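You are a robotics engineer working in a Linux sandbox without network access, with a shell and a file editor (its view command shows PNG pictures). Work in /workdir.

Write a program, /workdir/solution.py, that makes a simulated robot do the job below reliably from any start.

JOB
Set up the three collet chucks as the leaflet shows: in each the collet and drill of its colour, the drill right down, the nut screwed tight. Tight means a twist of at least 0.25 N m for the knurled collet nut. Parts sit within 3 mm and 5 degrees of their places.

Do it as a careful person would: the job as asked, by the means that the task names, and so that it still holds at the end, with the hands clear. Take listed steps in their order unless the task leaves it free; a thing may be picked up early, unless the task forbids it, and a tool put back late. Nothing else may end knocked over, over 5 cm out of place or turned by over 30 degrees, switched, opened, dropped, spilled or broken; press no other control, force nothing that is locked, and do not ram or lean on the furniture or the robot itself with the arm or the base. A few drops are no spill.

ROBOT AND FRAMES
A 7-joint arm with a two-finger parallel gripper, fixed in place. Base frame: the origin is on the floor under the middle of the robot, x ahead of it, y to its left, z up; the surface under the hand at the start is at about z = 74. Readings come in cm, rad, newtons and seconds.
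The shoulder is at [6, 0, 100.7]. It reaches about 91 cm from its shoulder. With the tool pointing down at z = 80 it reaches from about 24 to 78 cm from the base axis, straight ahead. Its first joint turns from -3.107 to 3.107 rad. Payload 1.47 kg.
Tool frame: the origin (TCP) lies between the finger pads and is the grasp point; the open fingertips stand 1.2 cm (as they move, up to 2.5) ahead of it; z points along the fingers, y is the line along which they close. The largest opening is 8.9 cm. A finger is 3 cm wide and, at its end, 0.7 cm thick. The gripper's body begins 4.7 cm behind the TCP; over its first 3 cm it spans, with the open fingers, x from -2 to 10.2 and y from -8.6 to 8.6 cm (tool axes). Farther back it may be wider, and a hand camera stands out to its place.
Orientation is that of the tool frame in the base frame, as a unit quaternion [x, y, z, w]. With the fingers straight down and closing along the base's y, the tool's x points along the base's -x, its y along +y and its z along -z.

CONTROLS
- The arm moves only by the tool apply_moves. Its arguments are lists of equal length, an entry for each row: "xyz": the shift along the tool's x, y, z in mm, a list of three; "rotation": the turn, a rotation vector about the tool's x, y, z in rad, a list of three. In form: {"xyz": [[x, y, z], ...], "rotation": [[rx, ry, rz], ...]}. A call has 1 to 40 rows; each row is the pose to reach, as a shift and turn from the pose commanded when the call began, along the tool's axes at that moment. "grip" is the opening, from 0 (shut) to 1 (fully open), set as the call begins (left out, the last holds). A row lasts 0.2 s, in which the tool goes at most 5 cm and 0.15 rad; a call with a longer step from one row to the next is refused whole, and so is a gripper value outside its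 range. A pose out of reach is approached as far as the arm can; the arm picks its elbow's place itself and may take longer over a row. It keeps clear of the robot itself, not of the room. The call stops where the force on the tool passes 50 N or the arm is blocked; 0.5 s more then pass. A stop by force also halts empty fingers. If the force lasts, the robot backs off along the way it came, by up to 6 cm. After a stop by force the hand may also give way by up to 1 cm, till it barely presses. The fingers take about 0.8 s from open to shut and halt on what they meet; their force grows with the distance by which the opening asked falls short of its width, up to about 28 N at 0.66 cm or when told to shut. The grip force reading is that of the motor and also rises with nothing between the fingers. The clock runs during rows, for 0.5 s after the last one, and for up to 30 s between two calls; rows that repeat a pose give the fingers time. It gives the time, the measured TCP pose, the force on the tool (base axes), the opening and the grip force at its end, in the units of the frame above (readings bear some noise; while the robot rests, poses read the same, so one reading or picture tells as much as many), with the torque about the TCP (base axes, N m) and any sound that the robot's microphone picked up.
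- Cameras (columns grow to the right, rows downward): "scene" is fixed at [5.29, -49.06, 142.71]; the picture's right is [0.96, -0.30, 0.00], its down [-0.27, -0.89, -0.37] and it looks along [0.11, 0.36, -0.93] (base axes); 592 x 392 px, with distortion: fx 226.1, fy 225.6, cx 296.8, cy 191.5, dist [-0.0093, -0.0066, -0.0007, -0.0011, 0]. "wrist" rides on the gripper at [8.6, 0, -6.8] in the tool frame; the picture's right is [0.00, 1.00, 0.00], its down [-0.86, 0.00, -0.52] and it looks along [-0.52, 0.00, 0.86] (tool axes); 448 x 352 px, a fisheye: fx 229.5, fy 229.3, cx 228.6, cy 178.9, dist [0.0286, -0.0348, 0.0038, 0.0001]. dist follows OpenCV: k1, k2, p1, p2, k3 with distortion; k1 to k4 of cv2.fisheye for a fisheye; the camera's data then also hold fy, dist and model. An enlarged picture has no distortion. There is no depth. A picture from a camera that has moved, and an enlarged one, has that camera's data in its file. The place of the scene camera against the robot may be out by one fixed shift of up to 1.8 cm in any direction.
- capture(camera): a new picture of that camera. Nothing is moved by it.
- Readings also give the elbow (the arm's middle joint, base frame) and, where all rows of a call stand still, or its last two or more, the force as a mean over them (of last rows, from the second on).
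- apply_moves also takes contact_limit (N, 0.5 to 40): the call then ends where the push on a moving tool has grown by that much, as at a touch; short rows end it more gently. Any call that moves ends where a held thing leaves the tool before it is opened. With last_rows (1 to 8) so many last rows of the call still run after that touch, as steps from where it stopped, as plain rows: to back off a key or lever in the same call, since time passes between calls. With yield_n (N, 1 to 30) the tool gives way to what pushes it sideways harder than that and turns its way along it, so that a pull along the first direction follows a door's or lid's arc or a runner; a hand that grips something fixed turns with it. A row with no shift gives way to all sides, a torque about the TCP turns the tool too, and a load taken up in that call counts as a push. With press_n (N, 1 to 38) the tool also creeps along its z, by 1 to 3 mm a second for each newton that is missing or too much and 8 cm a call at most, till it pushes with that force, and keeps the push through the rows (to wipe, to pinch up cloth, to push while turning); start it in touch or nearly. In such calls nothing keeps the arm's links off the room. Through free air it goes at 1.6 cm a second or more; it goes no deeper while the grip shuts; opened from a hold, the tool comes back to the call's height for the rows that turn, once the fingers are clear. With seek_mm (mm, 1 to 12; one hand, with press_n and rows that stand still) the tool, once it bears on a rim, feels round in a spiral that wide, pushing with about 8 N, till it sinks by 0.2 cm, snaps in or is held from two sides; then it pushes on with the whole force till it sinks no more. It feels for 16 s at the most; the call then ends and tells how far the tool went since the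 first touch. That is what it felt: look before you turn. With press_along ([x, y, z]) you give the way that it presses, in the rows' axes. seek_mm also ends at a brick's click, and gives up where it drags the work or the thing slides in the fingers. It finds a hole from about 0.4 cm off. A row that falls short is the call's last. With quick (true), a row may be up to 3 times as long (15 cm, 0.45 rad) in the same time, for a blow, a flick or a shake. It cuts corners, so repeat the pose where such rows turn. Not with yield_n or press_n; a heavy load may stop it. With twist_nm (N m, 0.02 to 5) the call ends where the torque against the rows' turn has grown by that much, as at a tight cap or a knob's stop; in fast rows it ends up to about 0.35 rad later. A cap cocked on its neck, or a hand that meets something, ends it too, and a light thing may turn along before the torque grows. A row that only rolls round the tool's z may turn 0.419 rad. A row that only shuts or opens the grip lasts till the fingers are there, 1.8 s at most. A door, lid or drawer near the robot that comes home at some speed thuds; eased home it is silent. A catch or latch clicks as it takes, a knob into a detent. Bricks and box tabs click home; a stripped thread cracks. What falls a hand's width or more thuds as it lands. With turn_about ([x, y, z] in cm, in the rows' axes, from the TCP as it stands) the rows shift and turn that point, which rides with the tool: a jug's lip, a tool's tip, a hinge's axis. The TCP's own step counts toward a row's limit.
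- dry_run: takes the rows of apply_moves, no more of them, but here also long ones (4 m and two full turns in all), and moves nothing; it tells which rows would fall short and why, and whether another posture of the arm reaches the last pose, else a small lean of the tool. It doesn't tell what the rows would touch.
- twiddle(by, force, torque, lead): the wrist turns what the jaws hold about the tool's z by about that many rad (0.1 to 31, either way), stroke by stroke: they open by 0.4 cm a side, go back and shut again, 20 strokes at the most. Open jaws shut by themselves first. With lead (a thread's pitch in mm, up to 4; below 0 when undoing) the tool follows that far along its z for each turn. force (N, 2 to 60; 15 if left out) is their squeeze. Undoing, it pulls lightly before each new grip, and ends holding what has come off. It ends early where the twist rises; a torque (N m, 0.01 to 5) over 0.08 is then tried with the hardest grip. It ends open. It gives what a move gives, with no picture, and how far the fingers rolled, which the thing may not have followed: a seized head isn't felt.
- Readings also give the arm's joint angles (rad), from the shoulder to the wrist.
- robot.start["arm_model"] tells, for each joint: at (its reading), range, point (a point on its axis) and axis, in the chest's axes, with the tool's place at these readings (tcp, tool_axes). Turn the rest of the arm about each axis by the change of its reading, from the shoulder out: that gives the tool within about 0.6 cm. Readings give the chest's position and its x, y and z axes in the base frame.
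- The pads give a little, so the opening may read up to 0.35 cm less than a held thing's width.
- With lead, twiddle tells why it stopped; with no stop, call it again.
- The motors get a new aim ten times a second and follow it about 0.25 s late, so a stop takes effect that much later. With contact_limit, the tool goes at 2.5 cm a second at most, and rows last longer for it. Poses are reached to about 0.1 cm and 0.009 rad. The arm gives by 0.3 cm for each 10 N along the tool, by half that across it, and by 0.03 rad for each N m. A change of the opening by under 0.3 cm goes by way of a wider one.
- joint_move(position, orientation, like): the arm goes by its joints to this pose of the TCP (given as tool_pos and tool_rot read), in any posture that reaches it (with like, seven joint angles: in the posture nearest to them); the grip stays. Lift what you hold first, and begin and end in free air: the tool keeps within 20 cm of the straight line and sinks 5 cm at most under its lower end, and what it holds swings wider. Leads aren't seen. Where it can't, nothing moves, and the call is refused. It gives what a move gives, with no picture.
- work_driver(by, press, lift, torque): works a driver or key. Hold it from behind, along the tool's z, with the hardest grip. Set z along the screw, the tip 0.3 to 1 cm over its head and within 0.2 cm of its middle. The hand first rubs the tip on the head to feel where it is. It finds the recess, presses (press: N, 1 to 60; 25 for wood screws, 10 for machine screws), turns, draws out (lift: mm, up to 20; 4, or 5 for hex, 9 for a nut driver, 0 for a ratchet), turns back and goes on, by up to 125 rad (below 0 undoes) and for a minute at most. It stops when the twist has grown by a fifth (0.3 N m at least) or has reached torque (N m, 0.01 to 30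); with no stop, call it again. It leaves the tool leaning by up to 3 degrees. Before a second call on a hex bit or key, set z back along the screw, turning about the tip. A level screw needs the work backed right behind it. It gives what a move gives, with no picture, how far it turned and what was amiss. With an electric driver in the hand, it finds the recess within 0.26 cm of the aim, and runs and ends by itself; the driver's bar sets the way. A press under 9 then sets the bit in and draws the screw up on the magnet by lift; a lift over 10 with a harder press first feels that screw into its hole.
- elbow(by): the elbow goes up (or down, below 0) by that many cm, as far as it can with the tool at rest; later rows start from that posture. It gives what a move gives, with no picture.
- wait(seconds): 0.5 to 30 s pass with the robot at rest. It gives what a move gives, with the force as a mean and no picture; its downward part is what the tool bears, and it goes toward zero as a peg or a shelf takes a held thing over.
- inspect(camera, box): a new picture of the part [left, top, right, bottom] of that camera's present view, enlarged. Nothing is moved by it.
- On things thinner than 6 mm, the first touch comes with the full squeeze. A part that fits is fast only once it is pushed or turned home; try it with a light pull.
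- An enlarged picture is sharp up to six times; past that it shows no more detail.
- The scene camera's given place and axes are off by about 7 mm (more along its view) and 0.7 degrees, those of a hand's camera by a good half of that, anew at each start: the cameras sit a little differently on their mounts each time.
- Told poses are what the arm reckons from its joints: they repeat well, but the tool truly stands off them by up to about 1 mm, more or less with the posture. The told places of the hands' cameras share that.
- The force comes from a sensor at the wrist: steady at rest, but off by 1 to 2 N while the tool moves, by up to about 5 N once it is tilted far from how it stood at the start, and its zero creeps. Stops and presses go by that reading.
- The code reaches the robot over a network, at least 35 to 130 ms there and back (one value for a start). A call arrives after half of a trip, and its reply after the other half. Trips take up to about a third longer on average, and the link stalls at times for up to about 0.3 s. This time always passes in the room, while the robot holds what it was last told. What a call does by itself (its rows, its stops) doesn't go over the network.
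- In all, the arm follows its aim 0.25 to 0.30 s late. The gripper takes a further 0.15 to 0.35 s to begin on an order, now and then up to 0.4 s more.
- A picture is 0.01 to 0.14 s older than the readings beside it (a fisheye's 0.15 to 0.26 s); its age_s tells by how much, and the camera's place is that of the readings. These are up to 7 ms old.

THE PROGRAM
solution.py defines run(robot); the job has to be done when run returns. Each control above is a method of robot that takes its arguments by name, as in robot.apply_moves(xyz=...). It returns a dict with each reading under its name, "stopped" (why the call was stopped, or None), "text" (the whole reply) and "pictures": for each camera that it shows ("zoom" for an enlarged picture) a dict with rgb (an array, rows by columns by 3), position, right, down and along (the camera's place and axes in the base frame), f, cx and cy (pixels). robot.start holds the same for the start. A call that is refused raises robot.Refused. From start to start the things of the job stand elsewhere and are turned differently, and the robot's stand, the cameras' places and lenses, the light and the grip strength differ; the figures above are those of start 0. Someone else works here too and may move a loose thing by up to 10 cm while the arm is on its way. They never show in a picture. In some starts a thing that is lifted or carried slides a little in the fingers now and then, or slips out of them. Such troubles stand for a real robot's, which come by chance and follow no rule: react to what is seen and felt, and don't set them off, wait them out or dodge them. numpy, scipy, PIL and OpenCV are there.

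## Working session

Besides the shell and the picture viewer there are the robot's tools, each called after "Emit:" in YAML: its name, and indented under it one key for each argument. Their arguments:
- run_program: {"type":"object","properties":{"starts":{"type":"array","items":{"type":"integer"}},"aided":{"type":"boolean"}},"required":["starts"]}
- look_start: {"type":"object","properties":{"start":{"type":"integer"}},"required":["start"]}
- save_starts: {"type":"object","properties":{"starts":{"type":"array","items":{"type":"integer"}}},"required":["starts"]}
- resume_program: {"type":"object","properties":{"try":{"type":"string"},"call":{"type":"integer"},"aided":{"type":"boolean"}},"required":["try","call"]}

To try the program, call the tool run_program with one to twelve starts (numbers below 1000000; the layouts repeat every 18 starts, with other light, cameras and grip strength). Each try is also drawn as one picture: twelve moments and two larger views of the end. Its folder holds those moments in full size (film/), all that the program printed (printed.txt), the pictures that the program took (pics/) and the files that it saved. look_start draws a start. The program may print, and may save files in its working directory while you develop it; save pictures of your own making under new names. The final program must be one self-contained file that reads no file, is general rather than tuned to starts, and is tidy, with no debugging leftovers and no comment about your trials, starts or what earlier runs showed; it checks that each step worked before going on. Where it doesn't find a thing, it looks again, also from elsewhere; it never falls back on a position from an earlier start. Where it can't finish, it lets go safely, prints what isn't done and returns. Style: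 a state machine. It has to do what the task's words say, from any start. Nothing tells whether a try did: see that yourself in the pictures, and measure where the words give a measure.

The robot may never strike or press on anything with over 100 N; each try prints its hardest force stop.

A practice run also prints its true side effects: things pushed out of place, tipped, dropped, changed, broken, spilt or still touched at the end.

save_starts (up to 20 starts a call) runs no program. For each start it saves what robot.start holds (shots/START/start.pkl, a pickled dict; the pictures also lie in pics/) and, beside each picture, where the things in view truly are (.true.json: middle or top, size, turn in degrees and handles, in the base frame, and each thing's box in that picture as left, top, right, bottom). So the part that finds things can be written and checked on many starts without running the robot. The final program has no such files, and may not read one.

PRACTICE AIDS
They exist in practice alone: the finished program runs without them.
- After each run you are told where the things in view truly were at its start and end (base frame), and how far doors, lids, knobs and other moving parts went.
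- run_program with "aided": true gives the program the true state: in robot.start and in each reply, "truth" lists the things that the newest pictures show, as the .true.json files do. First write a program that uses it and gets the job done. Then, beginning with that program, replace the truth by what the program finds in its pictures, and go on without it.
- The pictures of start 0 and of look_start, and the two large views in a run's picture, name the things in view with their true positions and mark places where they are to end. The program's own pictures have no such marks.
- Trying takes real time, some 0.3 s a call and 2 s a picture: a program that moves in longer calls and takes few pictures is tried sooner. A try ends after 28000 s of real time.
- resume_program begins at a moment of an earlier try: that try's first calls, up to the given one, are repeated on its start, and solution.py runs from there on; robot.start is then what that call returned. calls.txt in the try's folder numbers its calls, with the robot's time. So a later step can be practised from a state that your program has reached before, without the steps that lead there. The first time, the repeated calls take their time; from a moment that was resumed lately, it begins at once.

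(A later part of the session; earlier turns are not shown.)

```bash
cd /workdir && cat src/50_plan.py
```

```text
# ---------------------------------------------------------------- planning

YAW_LIMIT = 2.85
TIGHT_GAP = 2.0             # the least room round the hand where it grips
TRAVEL_GAP = 8.0            # and on its way
NUT_OPENING = 54.0          # with which the fingers go back round a nut
APPROACH = 50.0             # from which the hand comes straight down on a part
LIFT = 55.0                 # over the bench, at which a part is carried
NO_LOAD = np.empty((0, 4))


def spins(frame, angles=RING):
    """The frame of a part in each of its turns about its own axis; in the first, y is level."""
    direction = axis(frame)
    axes = turn(bearing(direction) * Z) @ turn(np.arccos(np.clip(direction[2], -1, 1)) * Y)
    return pose(axes @ turn(times(angles, Z)), origin(frame))


def grips_on(shape, tilts, heights, depths, offsets):
    """Hand poses in a part's frame that take it between the pads, and the length along which the pads touch it.

    The point at that height on the part's axis lies depth ahead of the TCP and offset toward the camera."""
    tilt, height, depth, offset = grid(tilts, heights, depths, offsets)
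    axes = hand_axes(0 * tilt, tilt)
    grips = pose(axes, times(height, Z) - times(depth, axes[..., 2]) - times(offset, axes[..., 0]))
    side = carry(np.linalg.inv(grips), times(np.arange(*shape.sides), Z))
    behind = fingertip(2 * shape.radius) - side[..., 2]
    return grips, ((np.abs(side[..., 0]) < PAD_HALF_WIDTH) & (behind > 1.5) & (behind < PAD_LENGTH)).sum(1)


def held(shape, grip):
    """The spheres of a gripped part, in tool axes."""
    spheres = shape.spheres()
    return np.c_[local(grip, spheres[:, :3]), spheres[:, 3]]


def headroom(part, target, chuck):
    """How far over its target the part is clear of the chuck."""
    depth = 0 if chuck is None else chuck.mouth()[2] - target[2, 3]
    return depth + (24 if part.kind == "drill" else 13)


class Transfer:
    """One way of taking a part to a target pose, which is in the chuck or, without one, on the bench."""

    def __init__(self, part, chuck, target, grip, pick, place, opening):
        self.part, self.chuck, self.target = part, chuck, target
        self.grip, self.pick, self.place, self.opening = grip, pick, place, opening
        self.route = None

    def hover(self):
        return shifted(self.place, Z * headroom(self.part, self.target, self.chuck))

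    def burden(self):
        """The opening, the part and its spheres, as the planner takes them for a full hand."""
        return 2 * self.part.shape.radius, self.part, held(self.part.shape, self.grip)


class Planner:
    """Chooses poses and paths that the arm can reach without touching anything."""

    def __init__(self, arm, eyes, cell):
        self.arm, self.chain, self.eyes, self.cell = arm, arm.chain, eyes, cell
        self.shunned = []       # hand poses that have been tried in vain

    def room(self, hands, opening, without=None, load=NO_LOAD):
        """The gap between the hand, with its load, and the nearest solid."""
        spheres = hand_spheres(opening)
        spheres = np.vstack([np.c_[spheres[:, :3], spheres[:, 3] + spheres[:, 4]], load])
        solids = self.cell.solids(without)
        return np.concatenate([[], *(clearance(solids, carry(hands[i:i + 1000], spheres[:, :3]), spheres[:, 3], 15.0)
                                     for i in range(0, len(hands), 1000))])

    def strain(self, hands):
        """The price of holding each pose; infinite where it is out of reach."""
        slack, yaw = self.chain.slack(hands), np.abs(to_coords(hands)[..., 5])
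        tilt = np.arccos(np.clip(-hands[..., 2, 2], -1, 1))
        bend = self.chain.bend(hands) - self.chain.straight
        price = tilt + 2 * ramp(slack, 35, 0) + ramp(yaw, 2.2, 3.2) + 4 * ramp(bend, 0.6, 0.2)
        return np.where((slack > 4) & (yaw < YAW_LIMIT) & (tilt < 1.65), price, np.inf)

    def rehearse(self, joints, corners):
        """The posture after following the corners.

        None if the arm falls short, comes near something, or straightens its wrist, which might then flip over."""
        straightest = min(0.3, joints[5] - 0.05) if joints[5] > 0 else -np.pi
        joints, limbs = joints[None], []
        for goal in path_through(corners, 45.0, 0.2):
            joints, miss, points = self.chain.reach(joints, goal[None])
            if miss[0] > 3 or joints[0, 5] < straightest:
                return None
            limbs.append(np.vstack([np.linspace(points[0, 3], points[0, 5], 8), points[0, 6:]]))
        return joints[0] if clearance(self.cell.solids(), np.array(limbs), 68.0).min() > 0 else None

    def route(self, joints, start, goal, opening, without=None, load=NO_LOAD):
        """The corners of a free way from start to goal and the posture at its end, or None."""
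        top, front = max(start[2, 3], goal[2, 3]), -axis(self.cell.plate, 1)

        def raised(hand, rise):
            return [shifted(hand, Z * (top + rise - hand[2, 3]))] if top + rise > hand[2, 3] + 1 else []

        sidestep = front @ origin(goal - start)
        ways = [[], [shifted(start, sidestep * front)]] if len(load) and sidestep > 20 else [[]]
        ways += [raised(start, rise) + raised(goal, rise) for rise in (0, 40, 90, 160)]
        between = self.home(to_coords(np.array([start, goal]))[:, 5].mean())
        ways += [raised(start, rise) + [between] + raised(goal, rise) for rise in (0, 90)]
        inward = -heading(bearing(origin(start)))
        ways += [[shifted(start, back), between] + raised(goal, 0) for back in (-50 * axis(start), 50 * (inward + Z))]
        needed = min(TRAVEL_GAP, max(self.room(np.array([start, goal]), opening, without, load).min() - 1, -6))
        for way in ways:
            corners = [start, *way, goal]
            if self.room(path_through(corners, 10.0, 0.08), opening, without, load).min() > needed:
                posture = self.rehearse(joints, corners)
                if posture is not None:
                    return corners[1:], posture
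        return None

    def home(self, yaw, along=0.0, height=330.0):
        return from_coords(np.r_[self.cell.spot(along, -130, height), 0, 0, yaw])

    def effort(self, start, goals):
        change = to_coords(goals) - to_coords(start)
        return norm(change[..., :3]) / 500 + norm(change[..., 3:]) / 3

    def viewpoints(self, points, earlier=(), without=None, ideal=0.75):
        """Hand poses, best first, that see the points at a slant and from another side than the earlier views."""
        middle = points.mean(0)
        side, slant, distance, yaw, tilt = grid(RING, [0.3, 0.5, 0.75], [290, 370],
                                                [-0.7, 0, 0.7], [-0.5, -0.25, 0, 0.25])
        eyes = middle + times(distance * np.sin(slant), heading(side)) + times(distance * np.cos(slant), Z)
        axes = hand_axes(side + yaw, tilt)
        hands = np.concatenate([[self.arm.aim], pose(axes, eyes - axes @ origin(self.eyes.on_hand))])
        cameras = self.eyes.camera(hands)
        offsets = origin(cameras) - middle
        slant = np.arccos(unit(offsets)[:, 2])
        pixels = self.eyes.lens.lens(carry(np.linalg.inv(cameras), points))
        aside = (np.abs(pixels / self.eyes.lens.size - [0.5, 0.37]) / [0.3, 0.2]).max((1, 2))
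        good = (aside < 1) & (norm(offsets) < 430) & (hands[:, 2, 3] > self.cell.level + 165)
        for view in earlier:
            good &= unit(offsets) @ unit(origin(view.pose) - middle) < np.cos(0.6)
        hidden = np.mean([~self.cell.in_sight(origin(cameras), point, without) for point in points], 0)
        price = self.strain(hands) + self.effort(self.arm.aim, hands) + 10 * hidden
        price += norm(offsets) / 300 + aside / 2 + 3 * np.abs(slant - ideal)
        hands = hands[np.argsort(np.where(good, price, np.inf))[:min((good & np.isfinite(price)).sum(), 60)]]
        return hands[self.room(hands, FULL_OPENING) > 14]

    def prices(self, part, hands, opening, rise=0.0):
        """The price of gripping or letting go of the part with each hand pose, come to from rise mm above.

        It is infinite where that can't be done."""
        price = np.maximum(self.strain(hands), self.strain(shifted(hands, rise * Z)))
        for tried in self.shunned:
            price += 3 * ((norm(origin(hands - tried)) < 25) & (angle_between(hands, tried) < 0.35))
        for width in (opening, 2 * part.shape.radius):
            able = np.isfinite(price)
            gap = self.room(hands[able], width, part)
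            price[able] += np.where(gap > TIGHT_GAP, 3 / np.maximum(gap, TIGHT_GAP), np.inf)
        return price

    def grips(self, part, opening, thorough):
        """Grips that hold the part well and leave it room, with their prices."""
        shape = part.shape
        tilts = np.arange(-12, 12) * np.pi / 12 if thorough else np.arange(-4, 5) * np.pi / 12
        low, high = shape.sides
        heights = [high - below for below in (-4, 0, 4.3, 9, 15, 23, 33, 45) if high - below > low + 5]
        depths = fingertip(2 * shape.radius) - np.array([2.8, 5, 9, 15] if thorough else [5, 9, 15])
        grips, touch = grips_on(shape, tilts, heights, depths, [-8, 0, 8] if thorough or shape is NUT else [0])
        spheres = hand_spheres(opening)
        gap = clearance([drum(np.eye(4), shape.radius, 0, shape.height)], carry(grips, spheres[:, :3]), spheres[:, 3])
        good = (gap > 2.5) & (touch > (15 if part.kind == "drill" else 6))
        return grips[good], 2 * ramp(touch[good], 24 if part.kind == "drill" else 19, 9)

    def transfer(self, part, targets, chuck=None):
        """The best way to take the part to the first of the target poses that it can be taken to, or None."""
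        for thorough, spare in ((False, 14), (True, 14), (True, 7)):
            opening = 2 * part.shape.radius + spare
            grips, price = self.grips(part, opening, thorough)
            picks = spins(part.frame) @ grips[:, None]
            price = self.prices(part, picks, opening, LIFT) + price[:, None]
            able = np.isfinite(price).any(1)
            grips, picks, price = grips[able], picks[able], price[able] + 0.3 * self.effort(self.arm.aim, picks)[able]
            for target in targets if able.any() else ():
                places = spins(target) @ grips[:, None]
                swing = np.abs(to_coords(picks)[:, :, None, 5] - to_coords(places)[:, None, :, 5])
                ending = self.prices(part, places, opening, headroom(part, target, chuck))
                total = price[:, :, None] + ending[:, None] + 0.3 * swing
                for _ in range(25):
                    g, i, j = np.unravel_index(total.argmin(), total.shape)
                    if not np.isfinite(total[g, i, j]):
                        break
                    plan = Transfer(part, chuck, target, grips[g], picks[g, i], places[g, j], opening)
                    if self.complete(plan):
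                        dbg("  plan", thorough, spare, _, "%.1f" % total[g, i, j], "grip", origin(grips[g]).round(), "pick", to_coords(plan.pick)[3:].round(2), "place", to_coords(plan.place)[3:].round(2), len(plan.route))  #D
                        return plan
                    alike = axis(grips) @ axis(grips[g]) > 0.99
                    total[alike, i] += 0.7
                    total[alike, :, j] += 0.7
                    total[alike, i, j] = np.inf
        return None

    def complete(self, plan):
        """Rehearses the whole transfer and gives it its route. False if some stretch can't be gone."""
        above = shifted(plan.pick, APPROACH * Z)
        arrival = self.route(self.arm.joints, self.arm.aim, above, plan.opening)
        joints = arrival and self.rehearse(arrival[1], [above, plan.pick])
        plan.route = None if joints is None else self.delivery(plan, joints, plan.pick)
        return plan.route is not None

    def delivery(self, plan, joints, start):
        """The corners by which the gripped part is lifted and brought over its target, or None.

        Where there is room, it stays low over the bench and rises only in front of its chuck."""
        cell, load = self.cell, plan.burden()[2]
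        lifts = shifted(start, times(np.arange(LIFT, 200, 15), Z))
        lift = lifts[np.argmax(clearance(cell.things(plan.part), carry(lifts, load[:, :3]), load[:, 3]) > 12)]
        joints, front = self.rehearse(joints, [start, lift]), -axis(cell.plate, 1)
        along, back, _ = local(cell.plate, origin(start))
        choices = [[]]
        if plan.chuck and (back < -50 or abs(along) > 150):
            low = shifted(plan.place, Z * (cell.level + LIFT - plan.target[2, 3]))
            feet = shifted(low, times(np.arange(85, 200, 15), front))
            feet = feet[(self.room(feet, *plan.burden()) > TRAVEL_GAP + 3) & np.isfinite(self.strain(feet))]
            gate = shifted(plan.hover(), 80 * front)
            choices = [[*feet[:1], gate], [gate], []]
        for stops in choices if joints is not None else ():
            corners = self.onward(plan, joints, lift, stops)
            if corners:
                return [lift, *corners]
        return None

    def onward(self, plan, joints, start, stops=()):
        """The corners that take the full hand by the stops to where it can put the part down, or None."""
        corners = [start]
        for goal in (*stops, plan.hover()):
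            way = self.route(joints, corners[-1], goal, *plan.burden())
            if way is None:
                return None
            corners, joints = corners + way[0], way[1]
        return None if self.rehearse(joints, [plan.hover(), plan.place]) is None else corners[1:]

    def holds_good(self, plan):
        """Whether the hand, now over the target, can still go down and come up again."""
        ends = np.array([plan.hover(), plan.place])
        return (self.room(ends, plan.opening, plan.part).min() > -0.5 and self.chain.slack(ends).min() > 1
                and self.rehearse(self.arm.joints, [self.arm.aim, *ends, ends[0]]) is not None)

    def redirect(self, plan, targets, chuck=None):
        """A way to take the part, as it sits in the hand, to one of the targets; or None."""
        for target in targets:
            places = spins(target) @ plan.grip
            price = self.prices(plan.part, places, plan.opening, headroom(plan.part, target, chuck))
            for place in places[np.argsort(price + self.effort(self.arm.aim, places))[:np.isfinite(price).sum()]]:
                new = Transfer(plan.part, chuck, target, plan.grip, plan.pick, place, plan.opening)
                new.route = self.onward(new, self.arm.joints, self.arm.aim)
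                if new.route:
                    return new
        return None

    def parking(self, part, near):
        """Poses on free spots of the bench in which the part may be easier to take: upright, else lying."""
        spots = carry(self.cell.plate, sheet(np.arange(-240, 241, 40), np.arange(-260, -120, 40), [0]))
        free = clearance(self.cell.things(part), spots[:, None] + 20 * Z, 0.0, 110.0)
        outward = spots - self.chain.shoulder
        spot = spots[np.argmax(free - 0.2 * np.abs(norm(outward[:, :2]) - 520) - 0.05 * norm(spots - near))]
        lying = [standing(spot + part.shape.radius * Z - way * part.shape.height / 2, way)
                 for way in heading(bearing(spot - self.chain.shoulder) + np.array([2, 1, 3, 0]) * np.pi / 2)]
        return lying if part.kind == "drill" else [standing(spot), *lying]

    def stroke(self, chuck):
        """Hand poses, a step apart, that turn the chuck's nut clockwise as far as there is room; or None."""
        grips, touch = grips_on(NUT, [-0.55, -0.44, -0.33, 0, 0.33, 0.44, 0.55, 0.7], [16, 20], [12, 15], [-9, -5, 0, 5, 9])
        hands = spins(standing(chuck.rim - NUT_END * Z), -np.arange(0, 4 * np.pi, STROKE_STEP)) @ grips[touch > 9, None]
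        price = self.prices(chuck.parts["nut"], hands[:, :63], NUT_OPENING) + ramp(touch[touch > 9], 18, 8)[:, None]
        windows = np.lib.stride_tricks.sliding_window_view(np.tile(price, 2), 25, 1)[:, :63]
        price = np.maximum.accumulate(windows, 2) + 30 / (np.arange(25) + 0.01)
        for _ in range(40):
            g, first, steps = np.unravel_index(price.argmin(), price.shape)
            if price[g, first, steps] > 20:
                break
            poses = hands[g, first:first + steps + 1]
            above = shifted(poses[0], chuck.mouth() - chuck.rim)
            arrival = self.route(self.arm.joints, self.arm.aim, above, NUT_OPENING)
            if arrival and self.rehearse(arrival[1], [above, *poses, *poses[::-1]]) is not None:
                dbg("  stroke", steps, _, "%.1f" % price[g, first, steps], to_coords(poses[0]).round(2), to_coords(poses[-1])[3:].round(2), "gap %.1f" % self.room(poses, NUT_OPENING, chuck.parts["nut"]).min())  #D
                return poses
            price[:, max(first - 2, 0):first + 3, max(steps - 3, 0):] += 0.5
            price[g] += 0.5
        return None
```

```bash
cd /workdir && cat src/00_head.py src/10_chain.py src/12_hand.py src/25_arm.py
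```

```text
"""Sets up three collet chucks: collets in, drills in and right down, nuts on and tight.

Lengths are in mm, angles in rad, forces in N. A pose is a 4 x 4 matrix in the base frame.
Every part is a solid of revolution; its pose has the origin at its foot and z along its axis.
"""
from collections import Counter
from enum import Enum

import cv2
import numpy as np
from scipy import ndimage
from scipy.optimize import least_squares
from scipy.spatial.transform import Rotation

X, Y, Z = np.eye(3)
COLOURS = ("red", "yellow", "blue")
KINDS = ("collet", "drill", "nut")      # in the leaflet's order


DBG = [print]  #D
def dbg(*a): DBG[0](*a)  #D
class GiveUp(Exception):
    """The job can't be taken any further."""


# ---------------------------------------------------------------- geometry

def norm(v):
    return np.sqrt(np.einsum("...i,...i", v, v))


def unit(v):
    return v / np.maximum(norm(v), 1e-9)[..., None]


def wrap(angle):
    return (angle + np.pi) % (2 * np.pi) - np.pi


def bearing(v):
    return np.arctan2(v[..., 1], v[..., 0])


def heading(angle):
    return np.stack([np.cos(angle), np.sin(angle), np.zeros_like(angle, float)], -1)


def times(amount, v):
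    return np.asarray(amount, float)[..., None] * v


def grid(*values):
    """All combinations of the values, as one flat array for each argument."""
    return [g.ravel().astype(float) for g in np.meshgrid(*values, indexing="ij")]


def turn(rotvec):
    rotvec = np.asarray(rotvec, float)
    return Rotation.from_rotvec(rotvec.reshape(-1, 3)).as_matrix().reshape(rotvec.shape + (3,))


def turn_vector(axes):
    return Rotation.from_matrix(axes.reshape(-1, 3, 3)).as_rotvec().reshape(axes.shape[:-1])


def angle_between(frame, other):
    return np.arccos(np.clip(((frame[..., :3, :3] * other[..., :3, :3]).sum((-1, -2)) - 1) / 2, -1, 1))


def pose(axes, origin):
    origin = np.asarray(origin, float)
    out = np.zeros(np.broadcast_shapes(axes.shape[:-2], origin.shape[:-1]) + (4, 4))
    out[..., :3, :3], out[..., :3, 3], out[..., 3, 3] = axes, origin, 1
    return out


def origin(frame):
    return frame[..., :3, 3]


def axis(frame, i=2):
    return frame[..., :3, i]


def shifted(frame, shift):
    return pose(frame[..., :3, :3], origin(frame) + shift)


def swung(frame, angle, centre):
    """The frame turned about the vertical through centre."""
    spin = turn(times(angle, Z))
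    return pose(spin, centre - spin @ centre) @ frame


def carry(frame, points):
    """Points (n, 3) given in the frame or frames, in the base frame."""
    return points @ np.swapaxes(frame[..., :3, :3], -1, -2) + frame[..., None, :3, 3]


def local(frame, points):
    """Points of the base frame, in one frame."""
    return (points - origin(frame)) @ frame[:3, :3]


def lean(direction):
    """The shortest rotation vector that takes straight up to the direction."""
    across = np.cross(Z, direction) + 1e-8 * X
    return times(np.arctan2(norm(across), direction[..., 2]), unit(across))


def standing(foot, direction=Z):
    return pose(turn(lean(direction)), foot)


def hand_axes(yaw, tilt=0.0):
    """Fingers down and the camera toward yaw; tilt swings the fingers that way and the camera up."""
    return turn(times(yaw, Z)) @ np.diag([1.0, -1.0, -1.0]) @ turn(times(tilt, Y))


def to_coords(hand):
    """Hand poses as x, y, z, lean about x and y, and yaw from the outward direction.

    Paths are straight in these, so the wrist never turns through its stop."""
    swing = lean(-axis(hand))
    yaw = bearing(np.einsum("...ji,...j->...i", turn(swing), axis(hand, 0)))
    return np.concatenate([origin(hand), swing[..., :2], wrap(yaw - bearing(origin(hand)))[..., None]], -1)


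def from_coords(c):
    swing = times(c[..., 3], X) + times(c[..., 4], Y)
    return pose(turn(swing) @ hand_axes(c[..., 5] + bearing(c)), c[..., :3])


def path_through(corners, pace, turn_pace, dwell=False):
    """Poses along the corners (corners, ..., 4, 4) after the first, at most pace and turn_pace apart."""
    coords = to_coords(np.array(corners))
    coords[..., 5] = np.unwrap(coords[..., 5], discont=5.9, axis=0)
    rows = []
    for a, b in zip(coords, coords[1:]):
        fine = from_coords(np.linspace(a, b, 7))
        turns = norm(turn_vector(np.swapaxes(fine[1:, ..., :3, :3], -1, -2) @ fine[:-1, ..., :3, :3]))
        count = int(max(norm((b - a)[..., :3]).max() / pace, 6 * turns.max() / turn_pace)) + 1
        rows.append(np.linspace(a, b, count + 1)[0 if dwell and rows else 1:])
    return from_coords(np.concatenate(rows))


# ---------------------------------------------------------------- the arm

class Chain:
    """Kinematics of the arm, for many postures at once."""

    def __init__(self, start):
        model = start["arm_model"]
        chest = pose(np.array(start["chest axes"]).T, np.array(start["chest position"]) * 10)
        self.at = np.array(model["at"])
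        self.low, self.high = np.array(model["range"]).T
        self.points = carry(chest, np.array(model["point"]) * 10)
        self.axes = unit(np.array(model["axis"]) @ chest[:3, :3].T)
        self.tool = chest @ pose(np.array(model["tool_axes"]).T, np.array(model["tcp"]) * 10)
        self.skews = [np.cross(np.eye(3), a) for a in self.axes]
        self.shoulder = self.points[1]
        bent = self.at + times(np.linspace(self.low[3], self.high[3], 100) - self.at[3], np.eye(7)[3])
        spans = norm(self.forward(bent)[1][:, 5] - self.shoulder)
        self.span, self.low[3] = spans.max(), bent[spans.argmax(), 3] + 0.15
        self.wrist = local(self.tool, self.points[5])
        self.upper_arm = norm(np.cross(self.points[3] - self.shoulder, self.axes[3]))
        typical = np.array([[0, 0.3, 0, 1.9, 0, 0.7, 0]])
        self.straight = self.bend(self.forward(typical)[0][0]) - typical[0, 5]

    def slack(self, hands):
        """How far the arm is from full stretch at each hand pose."""
        shoulder = np.einsum("...ij,...i->...j", hands[..., :3, :3], self.shoulder - origin(hands))
        return self.span - np.hypot(norm(shoulder[..., :2]) - norm(self.wrist[:2]), shoulder[..., 2] - self.wrist[2])

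    def bend(self, hands):
        """The angle between the forearm and the hand at each pose, with the elbow up.

        The links are cranked, so the wrist's axes are in line at the angle self.straight."""
        wrist = origin(hands) + self.wrist[2] * axis(hands) - self.shoulder
        forearm, apart = self.span - self.upper_arm, norm(wrist)
        dip = np.arccos(np.clip((apart ** 2 + forearm ** 2 - self.upper_arm ** 2) / (2 * apart * forearm), -1, 1))
        rise = np.arcsin(wrist[..., 2] / apart) - dip
        along = times(np.cos(rise), heading(bearing(wrist))) + times(np.sin(rise), Z)
        return np.arccos(np.clip((along * axis(hands)).sum(-1), -1, 1))

    def forward(self, joints):
        """Tool poses, and a point and the direction of every joint's axis."""
        count = len(joints)
        axes, shift = np.tile(np.eye(3), (count, 1, 1)), np.zeros((count, 3))
        points, directions = np.empty((2, count, 7, 3))
        angle = (joints - self.at)[:, :, None, None]
        for i, skew in enumerate(self.skews):
            points[:, i], directions[:, i] = axes @ self.points[i] + shift, axes @ self.axes[i]
            axes = axes @ (np.eye(3) + np.sin(angle[:, i]) * skew + (1 - np.cos(angle[:, i])) * (skew @ skew))
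            shift = points[:, i] - axes @ self.points[i]
        return pose(axes, shift) @ self.tool, points, directions

    def reach(self, joints, goals, steps=3, weights=1.0):
        """Least joint motion toward the goals: the joints, the miss in mm and the joints' places."""
        for step in range(steps + 1):
            tool, points, directions = self.forward(joints)
            twist = turn_vector(goals[:, :3, :3] @ np.swapaxes(tool[:, :3, :3], 1, 2))
            miss = np.hstack([origin(goals) - origin(tool), 300 * twist])
            if step == steps:
                return joints, norm(miss), points
            rates = np.concatenate([np.cross(directions, origin(tool)[:, None] - points), 300 * directions], 2)
            used = times(weights, rates)
            pull = np.linalg.solve(np.swapaxes(rates, 1, 2) @ used + 25 * np.eye(6), miss[..., None])
            change = (used @ pull)[..., 0]
            change /= np.maximum(1, np.abs(change).max(1, keepdims=True) / 0.4)
            joints = np.clip(joints + change, self.low + 0.08, self.high - 0.08)

    def upright(self, hand):
        """The posture for a downward hand with the elbow straight above the arm's line."""
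        seed = [bearing(origin(hand) - self.shoulder), 0, 0, 1.6, 0, 1.5, -to_coords(hand)[5]]
        return self.reach(np.array([seed]), hand[None], 25, [1, 1, 0, 1, 1, 1, 1])[0][0]


FULL_OPENING = 88.9
PAD_HALF_WIDTH = 15.0
PAD_LENGTH = 37.0


def fingertip(opening):
    """How far the fingertips stand ahead of the TCP; they swing on 55 mm links."""
    return np.sqrt(55.0 ** 2 - (opening / 2 - 9) ** 2) - 30.1


def beads(start, end, radius, xs=(0,)):
    """Rows (x, y, z, radius) of spheres along a line, repeated at the offsets xs."""
    start, end = np.array(start, float), np.array(end, float)
    line = np.linspace(start, end, int(np.ceil(norm(end - start) / (1.4 * radius))) + 1)
    return np.vstack([np.c_[line + x * X, np.full(len(line), radius)] for x in xs])


def hand_spheres(opening):
    """The hand in tool axes, as rows of x, y, z, radius and the extra room that the sphere is given."""
    pad, tip = opening / 2, fingertip(opening)
    root, joint = np.array([0, 35, -90.9]), np.array([0, pad + 26, tip - 61])
    knuckle = root + 0.85 * turn(-0.52 * X) @ (joint - root)
    inner = joint + [0, -15, 15]
    ends = np.vstack([
        beads([-13, pad + 2, tip - 2], [13, pad + 2, tip - 2], 2.4),
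        beads([-13, pad + 5, tip - 2], [13, pad + 5, tip - 2], 2.4),
        beads([0, pad + 3.8, tip - 7], [0, pad + 4.5, tip - 18], 4.2, (-11, -4, 4, 11)),
        beads([0, pad + 6, tip - 25], [0, pad + 7, tip - 33], 6.5, (-9, 0, 9))])
    links = np.vstack([
        beads(inner + [0, 0, 5], joint, 8.5, (-8, 8)),
        beads(inner, [0, 20, -75.9], 8.5, (-10, 10)),
        beads(joint, knuckle, 8.5, (-6, 6)),
        beads(knuckle, root, 10, (-5, 5))])
    body = np.vstack([
        beads([0, -17, -50], [0, 17, -50], 4.2, (-17, 17, 23)),
        beads([22, -14, -58], [22, 14, -58], 8),
        beads([0, -34, -55], [0, 34, -55], 10, (-11, 11)),
        beads([0, -36, -72], [0, 36, -72], 14, (-11, 11)),
        beads([0, -36, -92], [0, 36, -92], 18, (-11, 11)),
        beads([0, -26, -112], [0, 26, -112], 25, (-10, 10)),
        beads([0, -48, -138], [0, 48, -138], 18),
        beads([0, 0, -145], [0, 0, -260], 46),
        beads([-46, -7, -93], [-46, 7, -93], 18),
        beads([-45, -7, -112], [-45, 7, -112], 17),
        beads([40, 0, -125], [75, 0, -98], 13),
        beads([91, -5, -80], [91, 5, -80], 22)])
    mirror = [1, -1, 1, 1]
    groups = (np.vstack([ends, ends * mirror]), 0.0), (np.vstack([links, links * mirror, body]), 3.0)
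    return np.vstack([np.c_[g, np.full(len(g), room)] for g, room in groups])


# ---------------------------------------------------------------- driving the robot

class Arm:
    """Moves the hand through poses of the base frame and keeps the latest readings."""

    SCATTER = np.diag([0.45] * 3 + [0.003] * 3) ** 2

    def __init__(self, robot):
        self.robot, self.chain = robot, Chain(robot.start)
        self.read(robot.start)
        self.aim, self.doubt, self.shut = self.hand, self.SCATTER, False

    def read(self, reply):
        self.hand = pose(Rotation.from_quat(reply["tool_rot"]).as_matrix(), np.array(reply["tool_pos"]) * 10)
        self.joints, self.opening = np.array(reply["joint angles"]), reply["width"] * 10
        self.force, self.torque = np.array(reply["contact_force"]), np.array(reply["torque"])
        self.stopped, self.settled = reply["stopped"], False
        DBG[1:] = [reply]  #D
        if self.stopped or "heard" in reply["text"] or "reach" in reply["text"]: dbg("   !", self.stopped, [l for l in reply["text"].splitlines() if "heard" in l or "reach" in l])  #D

    def settle(self):
        if not self.settled:
            self.read(self.robot.wait(seconds=0.5))
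            self.settled = True

    def follow(self, poses, opening=None, bound=False, **options):
        """Runs the poses as rows. True if none of them was stopped.

        bound tells that something may hold the hand off its path."""
        if opening is not None:
            options["grip"], self.shut = min(opening / FULL_OPENING, 1.0), opening == 0
        for first in range(0, len(poses), 40):
            batch = np.array(poses[first:first + 40])
            rows = np.linalg.inv(self.aim) @ batch
            self.read(self.robot.apply_moves(xyz=origin(rows).tolist(),
                                             rotation=turn_vector(rows[:, :3, :3]).tolist(), **options))
            self.reckon(batch[-1], bool(self.stopped) or "press_n" in options, bound)
            if self.stopped:
                return False
        return True

    def reckon(self, asked, diverted, bound=False):
        """Rows count from the commanded pose, which is never told: it is filtered from readings in free air."""
        if diverted or norm(origin(asked) - origin(self.hand)) > 8:
            self.aim, self.doubt = self.hand, 4 * self.SCATTER
            return
        lever = np.eye(6)
        lever[:3, 3:] = np.cross(np.eye(3), origin(asked) - origin(self.aim)).T
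        doubt = lever @ self.doubt @ lever.T + 0.02 * self.SCATTER
        gain = np.zeros((6, 6)) if bound else doubt @ np.linalg.inv(doubt + self.SCATTER)
        miss = np.r_[origin(self.hand) - origin(asked), turn_vector(self.hand[:3, :3] @ asked[:3, :3].T)]
        shift, twist = (gain @ miss).reshape(2, 3)
        self.aim, self.doubt = pose(turn(twist) @ asked[:3, :3], origin(asked) + shift), doubt - gain @ doubt

    def move(self, *corners, pace=45.0, **options):
        return self.follow(path_through([self.aim, *corners], pace, 0.14, dwell=True), **options)

    def feel(self, *corners, force=5.0):
        """Moves slowly, as far as a touch. True if nothing was touched."""
        return self.follow(path_through([self.aim, *corners], 4.5, 0.1), bound=True, contact_limit=force)

    def grip(self, opening):
        return self.follow([self.aim], opening, bound=True)

    def gripping(self):
        return self.shut and self.opening > 3

    def unwind(self, hand):
        """Goes to a pose in free air by the joints, ending with the elbow up. False if that is refused."""
        try:
            self.read(self.robot.joint_move(position=(origin(hand) / 10).tolist(),
                                            orientation=Rotation.from_matrix(hand[:3, :3]).as_quat().tolist(),
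                                            like=self.chain.upright(hand).tolist()))
        except self.robot.Refused:
            return False
        self.doubt = 0.1 * self.SCATTER
        self.reckon(hand, bool(self.stopped))
        return not self.stopped


class Eyes:
    """The two cameras."""

    def __init__(self, robot, arm):
        self.robot, self.arm = robot, arm
        self.mount, self.tone = np.eye(4), None
        self.lens = self.wide()
        self.on_hand = np.linalg.inv(arm.hand) @ self.lens.told

    def overview(self):
        return View(self.robot.capture(camera="scene")["pictures"]["scene"], self.arm.hand, self.arm.opening)

    def wide(self):
        self.arm.settle()
        return self.from_hand(self.robot.capture(camera="wrist")["pictures"]["wrist"])

    def camera(self, hands):
        return hands @ self.on_hand @ self.mount

    def close_up(self, points, margin=12.0):
        """An enlarged picture of the points and of margin mm round them."""
        self.arm.settle()
        around = (np.atleast_2d(points)[:, None] + margin * np.vstack([np.eye(3), -np.eye(3)])).reshape(-1, 3)
        pixels = np.clip(self.lens.lens(local(self.camera(self.arm.hand), around)), 0, self.lens.size)
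        half = np.clip(np.ptp(pixels, axis=0) / 2, 38, 130)
        middle = np.clip((pixels.min(0) + pixels.max(0)) / 2, half, self.lens.size - half)
        box = [int(edge) for edge in (*(middle - half), *(middle + half))]
        return self.from_hand(self.robot.inspect(camera="wrist", box=box)["pictures"]["zoom"])

    def from_hand(self, picture):
        return View(picture, self.arm.hand, self.arm.opening, self.mount, self.tone)
```

```bash
cd /workdir && cat src/30_shapes.py src/40_world.py
```

```text
# ---------------------------------------------------------------- the parts and how they look

RING = np.linspace(-np.pi, np.pi, 24, endpoint=False)
END_FOR_END = np.array([1, 1, 1, -1, -1, -1])


class Shape:
    """A solid of revolution.

    outline: corners (radius, height, how plainly the corner shows as a circle), from the foot to the top.
    patches: (radius, height, radius, height, paint, gain per mm2 where it shows, gain where it doesn't).
    anchor: the height of the point by which it is sought. sides: the heights between which it can be gripped.
    """

    def __init__(self, outline, patches, anchor, sides=None):
        corners = np.array(outline, float)
        self.radius, self.height = corners[:, 0].max(), corners[:, 1].max()
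        self.anchor, self.sides = anchor, sides
        normals = self.normals(corners[:-1], corners[1:])
        self.rings = np.c_[corners, np.vstack([normals[:1], normals]), np.vstack([normals, normals[-1:]])]
        self.rings = self.rings[corners[:, 2] > 0].astype(np.float32)
        self.flanks = np.vstack([self.strips(a, b, 4.0) for a, b, n in zip(corners, corners[1:], normals) if n[0] > 0])
        self.patches = [(self.strips(np.array(p[:2]), np.array(p[2:4]), min(1.6 / max(map(abs, p[5:])), 9)), *p[4:])
                        for p in patches]

    @staticmethod
    def normals(start, end):
        return unit(np.stack([np.maximum(end[..., 1] - start[..., 1], 0), start[..., 0] - end[..., 0]], -1))

    def strips(self, start, end, width):
        """A face cut into strips: rows of radius, height, normal and the strip's extent."""
        count = int(np.ceil(norm(end[:2] - start[:2]) / width))
        step = (end[:2] - start[:2]) / count
        return np.array([[*(start[:2] + (i + 0.5) * step), *self.normals(start, end), *step] for i in range(count)],
                        np.float32)

    def evidence(self, view, anchors, axes, slack, above):
        """For each placing: the length of outline in view, how much of it shows, and each patch's two areas."""
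        up = (axes @ view.pose[:3, :3]).astype(np.float32)
        foot = local(view.pose, anchors).astype(np.float32) - self.anchor * up
        high = -(foot * up).sum(1)
        near = -foot - high[:, None] * up
        out, high = np.maximum(norm(near), 1e-3)[:, None, None], high[:, None, None]
        basis = np.stack([unit(near), np.cross(up, unit(near)), up], 1)[:, None]
        scale = float(view.scale(anchors.mean(0)))
        cos, sin = np.cos(RING, dtype=np.float32), np.sin(RING, dtype=np.float32)

        def pixels(r, h, cos, sin):
            return view.lens(np.stack(np.broadcast_arrays(r * cos, r * sin, h), -1) @ basis + foot[:, None, None])

        def facing(r, h, outward, upward, cos):
            return outward * (out * cos - r) + upward * (high - h)

        r, h, weight, *normals = self.rings.T[:, :, None]
        ring = pixels(r, h, cos, sin)
        seen = np.maximum(facing(r, h, *normals[:2], cos), facing(r, h, *normals[2:], cos)) > 0
        lines = [(ring, (np.roll(ring, 1, 2) - np.roll(ring, -1, 2)) / 2, weight * seen * (h > above))]
        r, h, outward, upward, dr, dh = self.flanks.T[:, :, None]
        limb = np.clip((r - upward * (high - h) / outward) / out, -1, 1)
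        aside = np.sqrt(1 - limb ** 2) * np.array([-1, 1], np.float32)
        low, top = pixels(r - dr / 2, h - dh / 2, limb, aside), pixels(r + dr / 2, h + dh / 2, limb, aside)
        lines.append(((low + top) / 2, top - low, (np.abs(limb) < 1) * (h > above)))
        length = matched = 0
        for points, tangents, weight in lines:
            match, shown = view.edge_match(points, tangents, max(slack * scale, 1.2))
            weight = weight * shown * norm(tangents) / scale
            length, matched = length + weight.sum((1, 2)), matched + (weight * match).sum((1, 2))
        areas = []
        for strips, paint, _, _ in self.patches:
            r, h, outward, upward, dr, dh = strips.T[:, :, None]
            slant = np.maximum(facing(r, h, outward, upward, cos[::2]), 0) / np.hypot(out, high - h)
            area = slant * (h > above) * np.hypot(dr, dh) * r * (4 * np.pi / len(RING))
            found = sample(view.paint(paint), pixels(r, h, cos[::2], sin[::2]))
            areas.append((area[..., None] * found).sum((1, 2)))
        return length, matched, areas

    def score(self, views, placings, slack=0.5, above=-np.inf):
        """How well the views bear out each placing: a row of the anchor's place and the axis."""
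        total = 0
        for view in views:
            length, matched, areas = self.evidence(view, placings[:, :3], unit(placings[:, 3:]), slack, above)
            total = total + matched - 0.3 * length
            for area, (_, _, present, absent) in zip(areas, self.patches):
                total = total + present * area[:, 0] + absent * (area[:, 1] - area[:, 0])
        return total

    def shares(self, views, frame, above=-np.inf):
        """How much of the outline, and how much of the first patch's paint, shows at this pose."""
        placing = self.placing(frame)[None]
        found = [self.evidence(view, placing[:, :3], placing[:, 3:], 0.8, above) for view in views]
        painted, area = sum(f[2][0][0] for f in found) if self.patches else (0, 0)
        return sum(f[1][0] for f in found) / (sum(f[0][0] for f in found) + 10), (painted + 7) / (area + 7)

    def quality(self, views, frame, above=-np.inf):
        outline, paint = self.shares(views, frame, above)
        return outline * ramp(paint, 0.1, 0.35)

    def spheres(self):
        """Rows of x, y, z and radius that fill the solid roughly."""
        size = min(self.radius, 6.0)
        angle, height = grid(RING[::2] if self.radius > size else [0],
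                             np.linspace(0.7 * size, self.height - 0.7 * size, int(self.height / size)))
        return np.c_[(self.radius - size) * heading(angle) + times(height, Z), np.full(len(angle), size)]

    def placing(self, frame):
        return np.concatenate([origin(frame) + self.anchor * axis(frame), axis(frame)], -1)

    def frame(self, placing):
        return standing(placing[..., :3] - self.anchor * unit(placing[..., 3:]), unit(placing[..., 3:]))

    def fit(self, views, placings, spreads, above=-np.inf, pull=0.0, rounds=9):
        """Refines each placing within its spread; pull is the price of straying by one spread."""
        placings = np.atleast_2d(placings)
        spreads = np.broadcast_to(spreads, placings.shape) + 1e-4
        coarse = max(spreads[:, :3].max() / 2, 0.5)

        def score(trials, progress):
            strayed = (((trials - placings[:, None]) / spreads[:, None]) ** 2).sum(2)
            slack = coarse * (0.5 / coarse) ** min(1.4 * progress, 1)
            return self.score(views, trials.reshape(-1, 6), slack, above).reshape(strayed.shape) - pull * strayed

        best, scores = climb(score, placings, spreads, rounds)
        return self.frame(best), scores


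def climb(score, starts, spreads, rounds=9, count=50):
    """Cross-entropy search from each start. Gives the best trial of each and its score."""
    rng = np.random.default_rng(0)
    mean = best = np.array(starts, float)
    spreads = np.broadcast_to(spreads, mean.shape)
    variance = spreads[:, :, None] ** 2 * np.eye(mean.shape[1])
    for step in range(rounds):
        noise = rng.normal(size=(len(mean), count, mean.shape[1]))
        trials = mean[:, None] + noise @ np.swapaxes(np.linalg.cholesky(variance), 1, 2)
        trials[:, 0], trials[:, 1] = mean, best
        scores = score(trials, step / (rounds - 1))
        elite = np.take_along_axis(trials, np.argsort(-scores)[:, :count // 7, None], 1)
        offsets = elite - (mean + elite.mean(1))[:, None] / 2
        variance = 0.25 * variance + 0.75 * np.swapaxes(offsets, 1, 2) @ offsets / elite.shape[1]
        mean, best = elite.mean(1), elite[:, 0]
    return best, scores.max(1)


def collet_shape(colour, bore):
    r = bore / 2 + 0.15
    outline = [(r, 0, 1), (10.5, 0, 0.3), (13, 5, 0.2), (13, 26.3, 1), (13, 36, 1), (10.5, 41, 0.7),
               (r + 1.15, 41, 0.5), (r, 39.5, 1)]
    patches = [(13, 26.3, 13, 36, colour, 0.4, -0.4), (13, 12, 13, 24, colour, -0.15, 0)]
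    return Shape(outline, patches, 31.0, (5, 36))


def drill_shape(colour, diameter, length):
    r = diameter / 2
    outline = [(0, 0, 0), (r - 1.2, 0, 0.5), (r, 1.2, 0.5), (r, 44, 1), (r, 52, 1), (r, length - 0.6 * r, 0.5),
               (0, length, 0)]
    patches = [(r + 0.3, 44, r + 0.3, 52, colour, 0.8, -0.8), (r, 30, r, 42, colour, -0.5, 0),
               (r, 54, r, 66, colour, -0.5, 0), (0.8 * r, 0, 0.8 * r, length, "bench", -0.04, 0.02)]
    return Shape(outline, patches, 48.0, (2, length - 0.6 * r))


NUT = Shape([(18.5, 0, 1), (22.8, 0, 1), (23, 25, 0.7), (19.8, 29, 0.7), (7.3, 29, 2)],
            [(22, 1, 22, 27, "dark", 0.03, -0.08), (19, 29, 9, 29, "dark", 0.03, -0.08),
             (9, 0, 19, 0, "dark", 0.03, -0.08), (17, 29, 9, 29, "black", -0.1, 0), (9, 0, 17, 0, "black", 0.04, -0.06)],
            14.5, (1, 25))
CHUCK = Shape([(17.8, -12.6, 0.5), (17.8, -1.6, 1), (16.6, 0, 1), (14.2, 0, 1), (13.2, -1.8, 1)], [], 0.0)

DRILL_SIZES = {"red": (8, 94), "yellow": (10, 106), "blue": (12, 116)}
BENCH_HEIGHT = 740.0
COLLET_HEIGHT = 41.0
RIM_HEIGHT = 96.3           # of a chuck's rim over the bench
CHUCK_PITCH = 77.5
SEAT_DEPTH = 24.0           # from the rim down to the floor on which collet and drill stand
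NUT_START = 2.7             # from the rim down to the foot of a nut that lies on the thread
NUT_END = 7.4               # the same for a nut that bears on the collet
THREAD_LEAD = 1.5 / (2 * np.pi)
NUT_TRAVEL = (NUT_END - NUT_START) / THREAD_LEAD
STROKE_STEP = 0.1           # between the poses of a stroke that turns a nut
STAND_HEIGHT = 32.0
STAND_FLOOR = 6.0           # of the stand's holes over the bench


# ---------------------------------------------------------------- the bench and what stands on it

class Solid:
    """A box, or a cylinder along its z, about the frame's origin. room is the extra distance kept from it."""

    def __init__(self, frame, half, is_round=False, room=0.0):
        self.frame, self.half, self.is_round, self.room = frame, np.array(half, float), is_round, room
        x, y, z = grid([-1, 1], [-1, 1], [-1, 1])
        if is_round:
            angle, z = grid(RING[::2], [-1, 1])
            x, y = np.cos(angle), np.sin(angle)
        self.corners = carry(frame, np.c_[x, y, z] * self.half)

    def distance(self, points):
        beyond = np.abs(local(self.frame, points))
        if self.is_round:
            beyond = np.stack([norm(beyond[..., :2]), beyond[..., 2]], -1)
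        beyond -= self.half[-beyond.shape[-1]:]
        return norm(np.maximum(beyond, 0)) + np.minimum(beyond.max(-1), 0)

    def meets(self, point, rays, grow=0.0):
        """Which of the rays from the point run into the solid."""
        start, along = local(self.frame, point), rays @ self.frame[:3, :3] + 1e-9
        middle, half = -start / along, (self.half + grow) / np.abs(along)
        enter, leave = np.maximum((middle - half).max(-1), 0), (middle + half).min(-1)
        if not self.is_round:
            return enter < leave
        flat = along[..., :2]
        nearest = np.clip(-(flat @ start[:2]) / norm(flat) ** 2, enter, leave)
        return (enter < leave) & (norm(start[:2] + times(nearest, flat)) < self.half[0] + grow)


def block(frame, half_length, half_width, low, high, is_round=False, room=0.0):
    return Solid(shifted(frame, axis(frame) * (low + high) / 2), [half_length, half_width, (high - low) / 2],
                 is_round, room)


def drum(frame, radius, low, high, room=0.0):
    return block(frame, radius, radius, low, high, True, room)


def clearance(solids, centres, radii, enough=25.0):
    """The least gap between the solids and each set of spheres (sets, spheres, 3), up to enough."""
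    points = centres.reshape(-1, 3)
    radii = np.broadcast_to(radii, centres.shape[:-1]).ravel()
    low, high = (points.T - radii).astype(np.float32), (points.T + radii).astype(np.float32)
    gaps = np.full(len(points), enough)
    for solid in solids:
        least, most = solid.corners.min(0) - enough - solid.room, solid.corners.max(0) + enough + solid.room
        near = np.flatnonzero(low[2] < most[2])
        for i in (0, 1):
            near = near[(low[i, near] < most[i]) & (high[i, near] > least[i])]
        gaps[near] = np.minimum(gaps[near], solid.distance(points[near]) - radii[near] - solid.room)
    return gaps.reshape(centres.shape[:-1]).min(-1)


def sheet(xs, ys, zs):
    return np.stack(grid(xs, ys, zs), 1)


def border(half_length, half_width):
    return np.vstack([sheet(np.linspace(-half_length, half_length, 9), [-half_width, half_width], [0]),
                      sheet([-half_length, half_length], np.linspace(-half_width, half_width, 7), [0])])


LEAFLET_SLOPE = turn(1.035 * X)
LEAFLET_HALF_WIDTH, LEAFLET_LENGTH, LEAFLET_FOOT = 211.0, 304.0, 185.0

# Points on and round each large thing, with the paint that they should show; x runs along it, y to its back.
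PLATE_MARKS = [(np.vstack([sheet(np.linspace(-112, 112, 9), [-35, 35], [42]),
                           sheet([-140, -128, 128, 140], np.linspace(-40, 40, 5), [6])]), "plate"),
               (sheet([-100, -55, -22, 22, 55, 100], [-15, 15], [60]), "dark"),
               (border(153, 53), "bench"), (border(175, 75), "bench")]
STAND_MARKS = [(sheet([-82, -70, -28, 28, 70, 82], [-27, -14, 14, 27], [2, 30]), "wood"),
               (border(90, 35), "bench")]
LEAFLET_MARKS = [(sheet(np.linspace(-206, 206, 9), [4, 12], [0]) @ LEAFLET_SLOPE.T, "paper"),
                 (sheet([-206, 206], np.linspace(10, 290, 9), [0]) @ LEAFLET_SLOPE.T, "paper"),
                 (sheet(np.linspace(-206, 206, 9), [-5, -14], [0]), "bench"),
                 (sheet([-219, 219], np.linspace(0, 120, 7), [0]) @ LEAFLET_SLOPE.T, "bench")]


def find_fixture(marks, views, centre, reach, hidden=()):
    """The frame in which the marks suit the views best, within reach of centre, and how well (0 to 1)."""
    paints = {name: [view.paint(name, hidden) for view in views] for name in {"bench", *(name for _, name in marks)}}

    def frames(places):
        return pose(turn(times(places[..., 2], Z)), centre + times(places[..., 0], X) + times(places[..., 1], Y))

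    def share(points, paint):
        found = sum(sample(image, view.project(points)) for view, image in zip(views, paints[paint]))
        return (found[..., 0] + 0.06) / (found[..., 1] + 0.2)

    def score(places, _=None):
        placed = frames(places)
        return np.prod([share(carry(placed, points), paint).mean(-1) for points, paint in marks], 0) ** (1 / len(marks))

    steps = np.arange(-reach, reach, 14)
    spots = sheet(steps, steps, [0])
    inner = share(centre + spots[:, None] + sheet([-22, 0, 22], [-22, 0, 22], [15]), marks[0][1]).mean(1)
    outer = share(centre + spots[:, None] + 110 * heading(RING[::2]), "bench").mean(1)
    edge = share(centre + spots + 10 * Z, marks[0][1])
    spots = spots[np.argsort(-np.minimum(inner, 0.6) * np.minimum(outer, 0.55) * (1 + edge))[:400]]
    places = (spots[:, None] + times(RING, Z)).reshape(-1, 3)
    best, scores = climb(score, places[np.argsort(-score(places))[:8]], [10, 10, 0.1])
    return frames(best[scores.argmax()]), scores.max()


def find_bench(views, plate):
    """The green top on which the plate is bolted square, as a solid."""
    steps = np.arange(-900, 900, 4.0)
    spots = sheet(steps, steps, [0]).reshape(len(steps), len(steps), 3)
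    found = sum(sample(view.paint("bench"), view.project(carry(plate, spots))) for view in views)
    labels, _ = ndimage.label(ndimage.binary_opening(found[..., 0] > 0.7 * found[..., 1] + 0.1, iterations=5))
    nearby = labels[norm(spots) < 250]
    if not nearby.any():
        return None
    top = labels == np.bincount(nearby[nearby > 0]).argmax()
    (left, right), (front, back) = [steps[top.sum(i) > 0.15 * top.sum(i).max()][[0, -1]] for i in (1, 0)]
    middle = plate @ standing([(left + right) / 2, (front + back) / 2, 0])
    return block(middle, (right - left) / 2 + 2, (back - front) / 2 + 2, -40, 0, room=-1.2)
```

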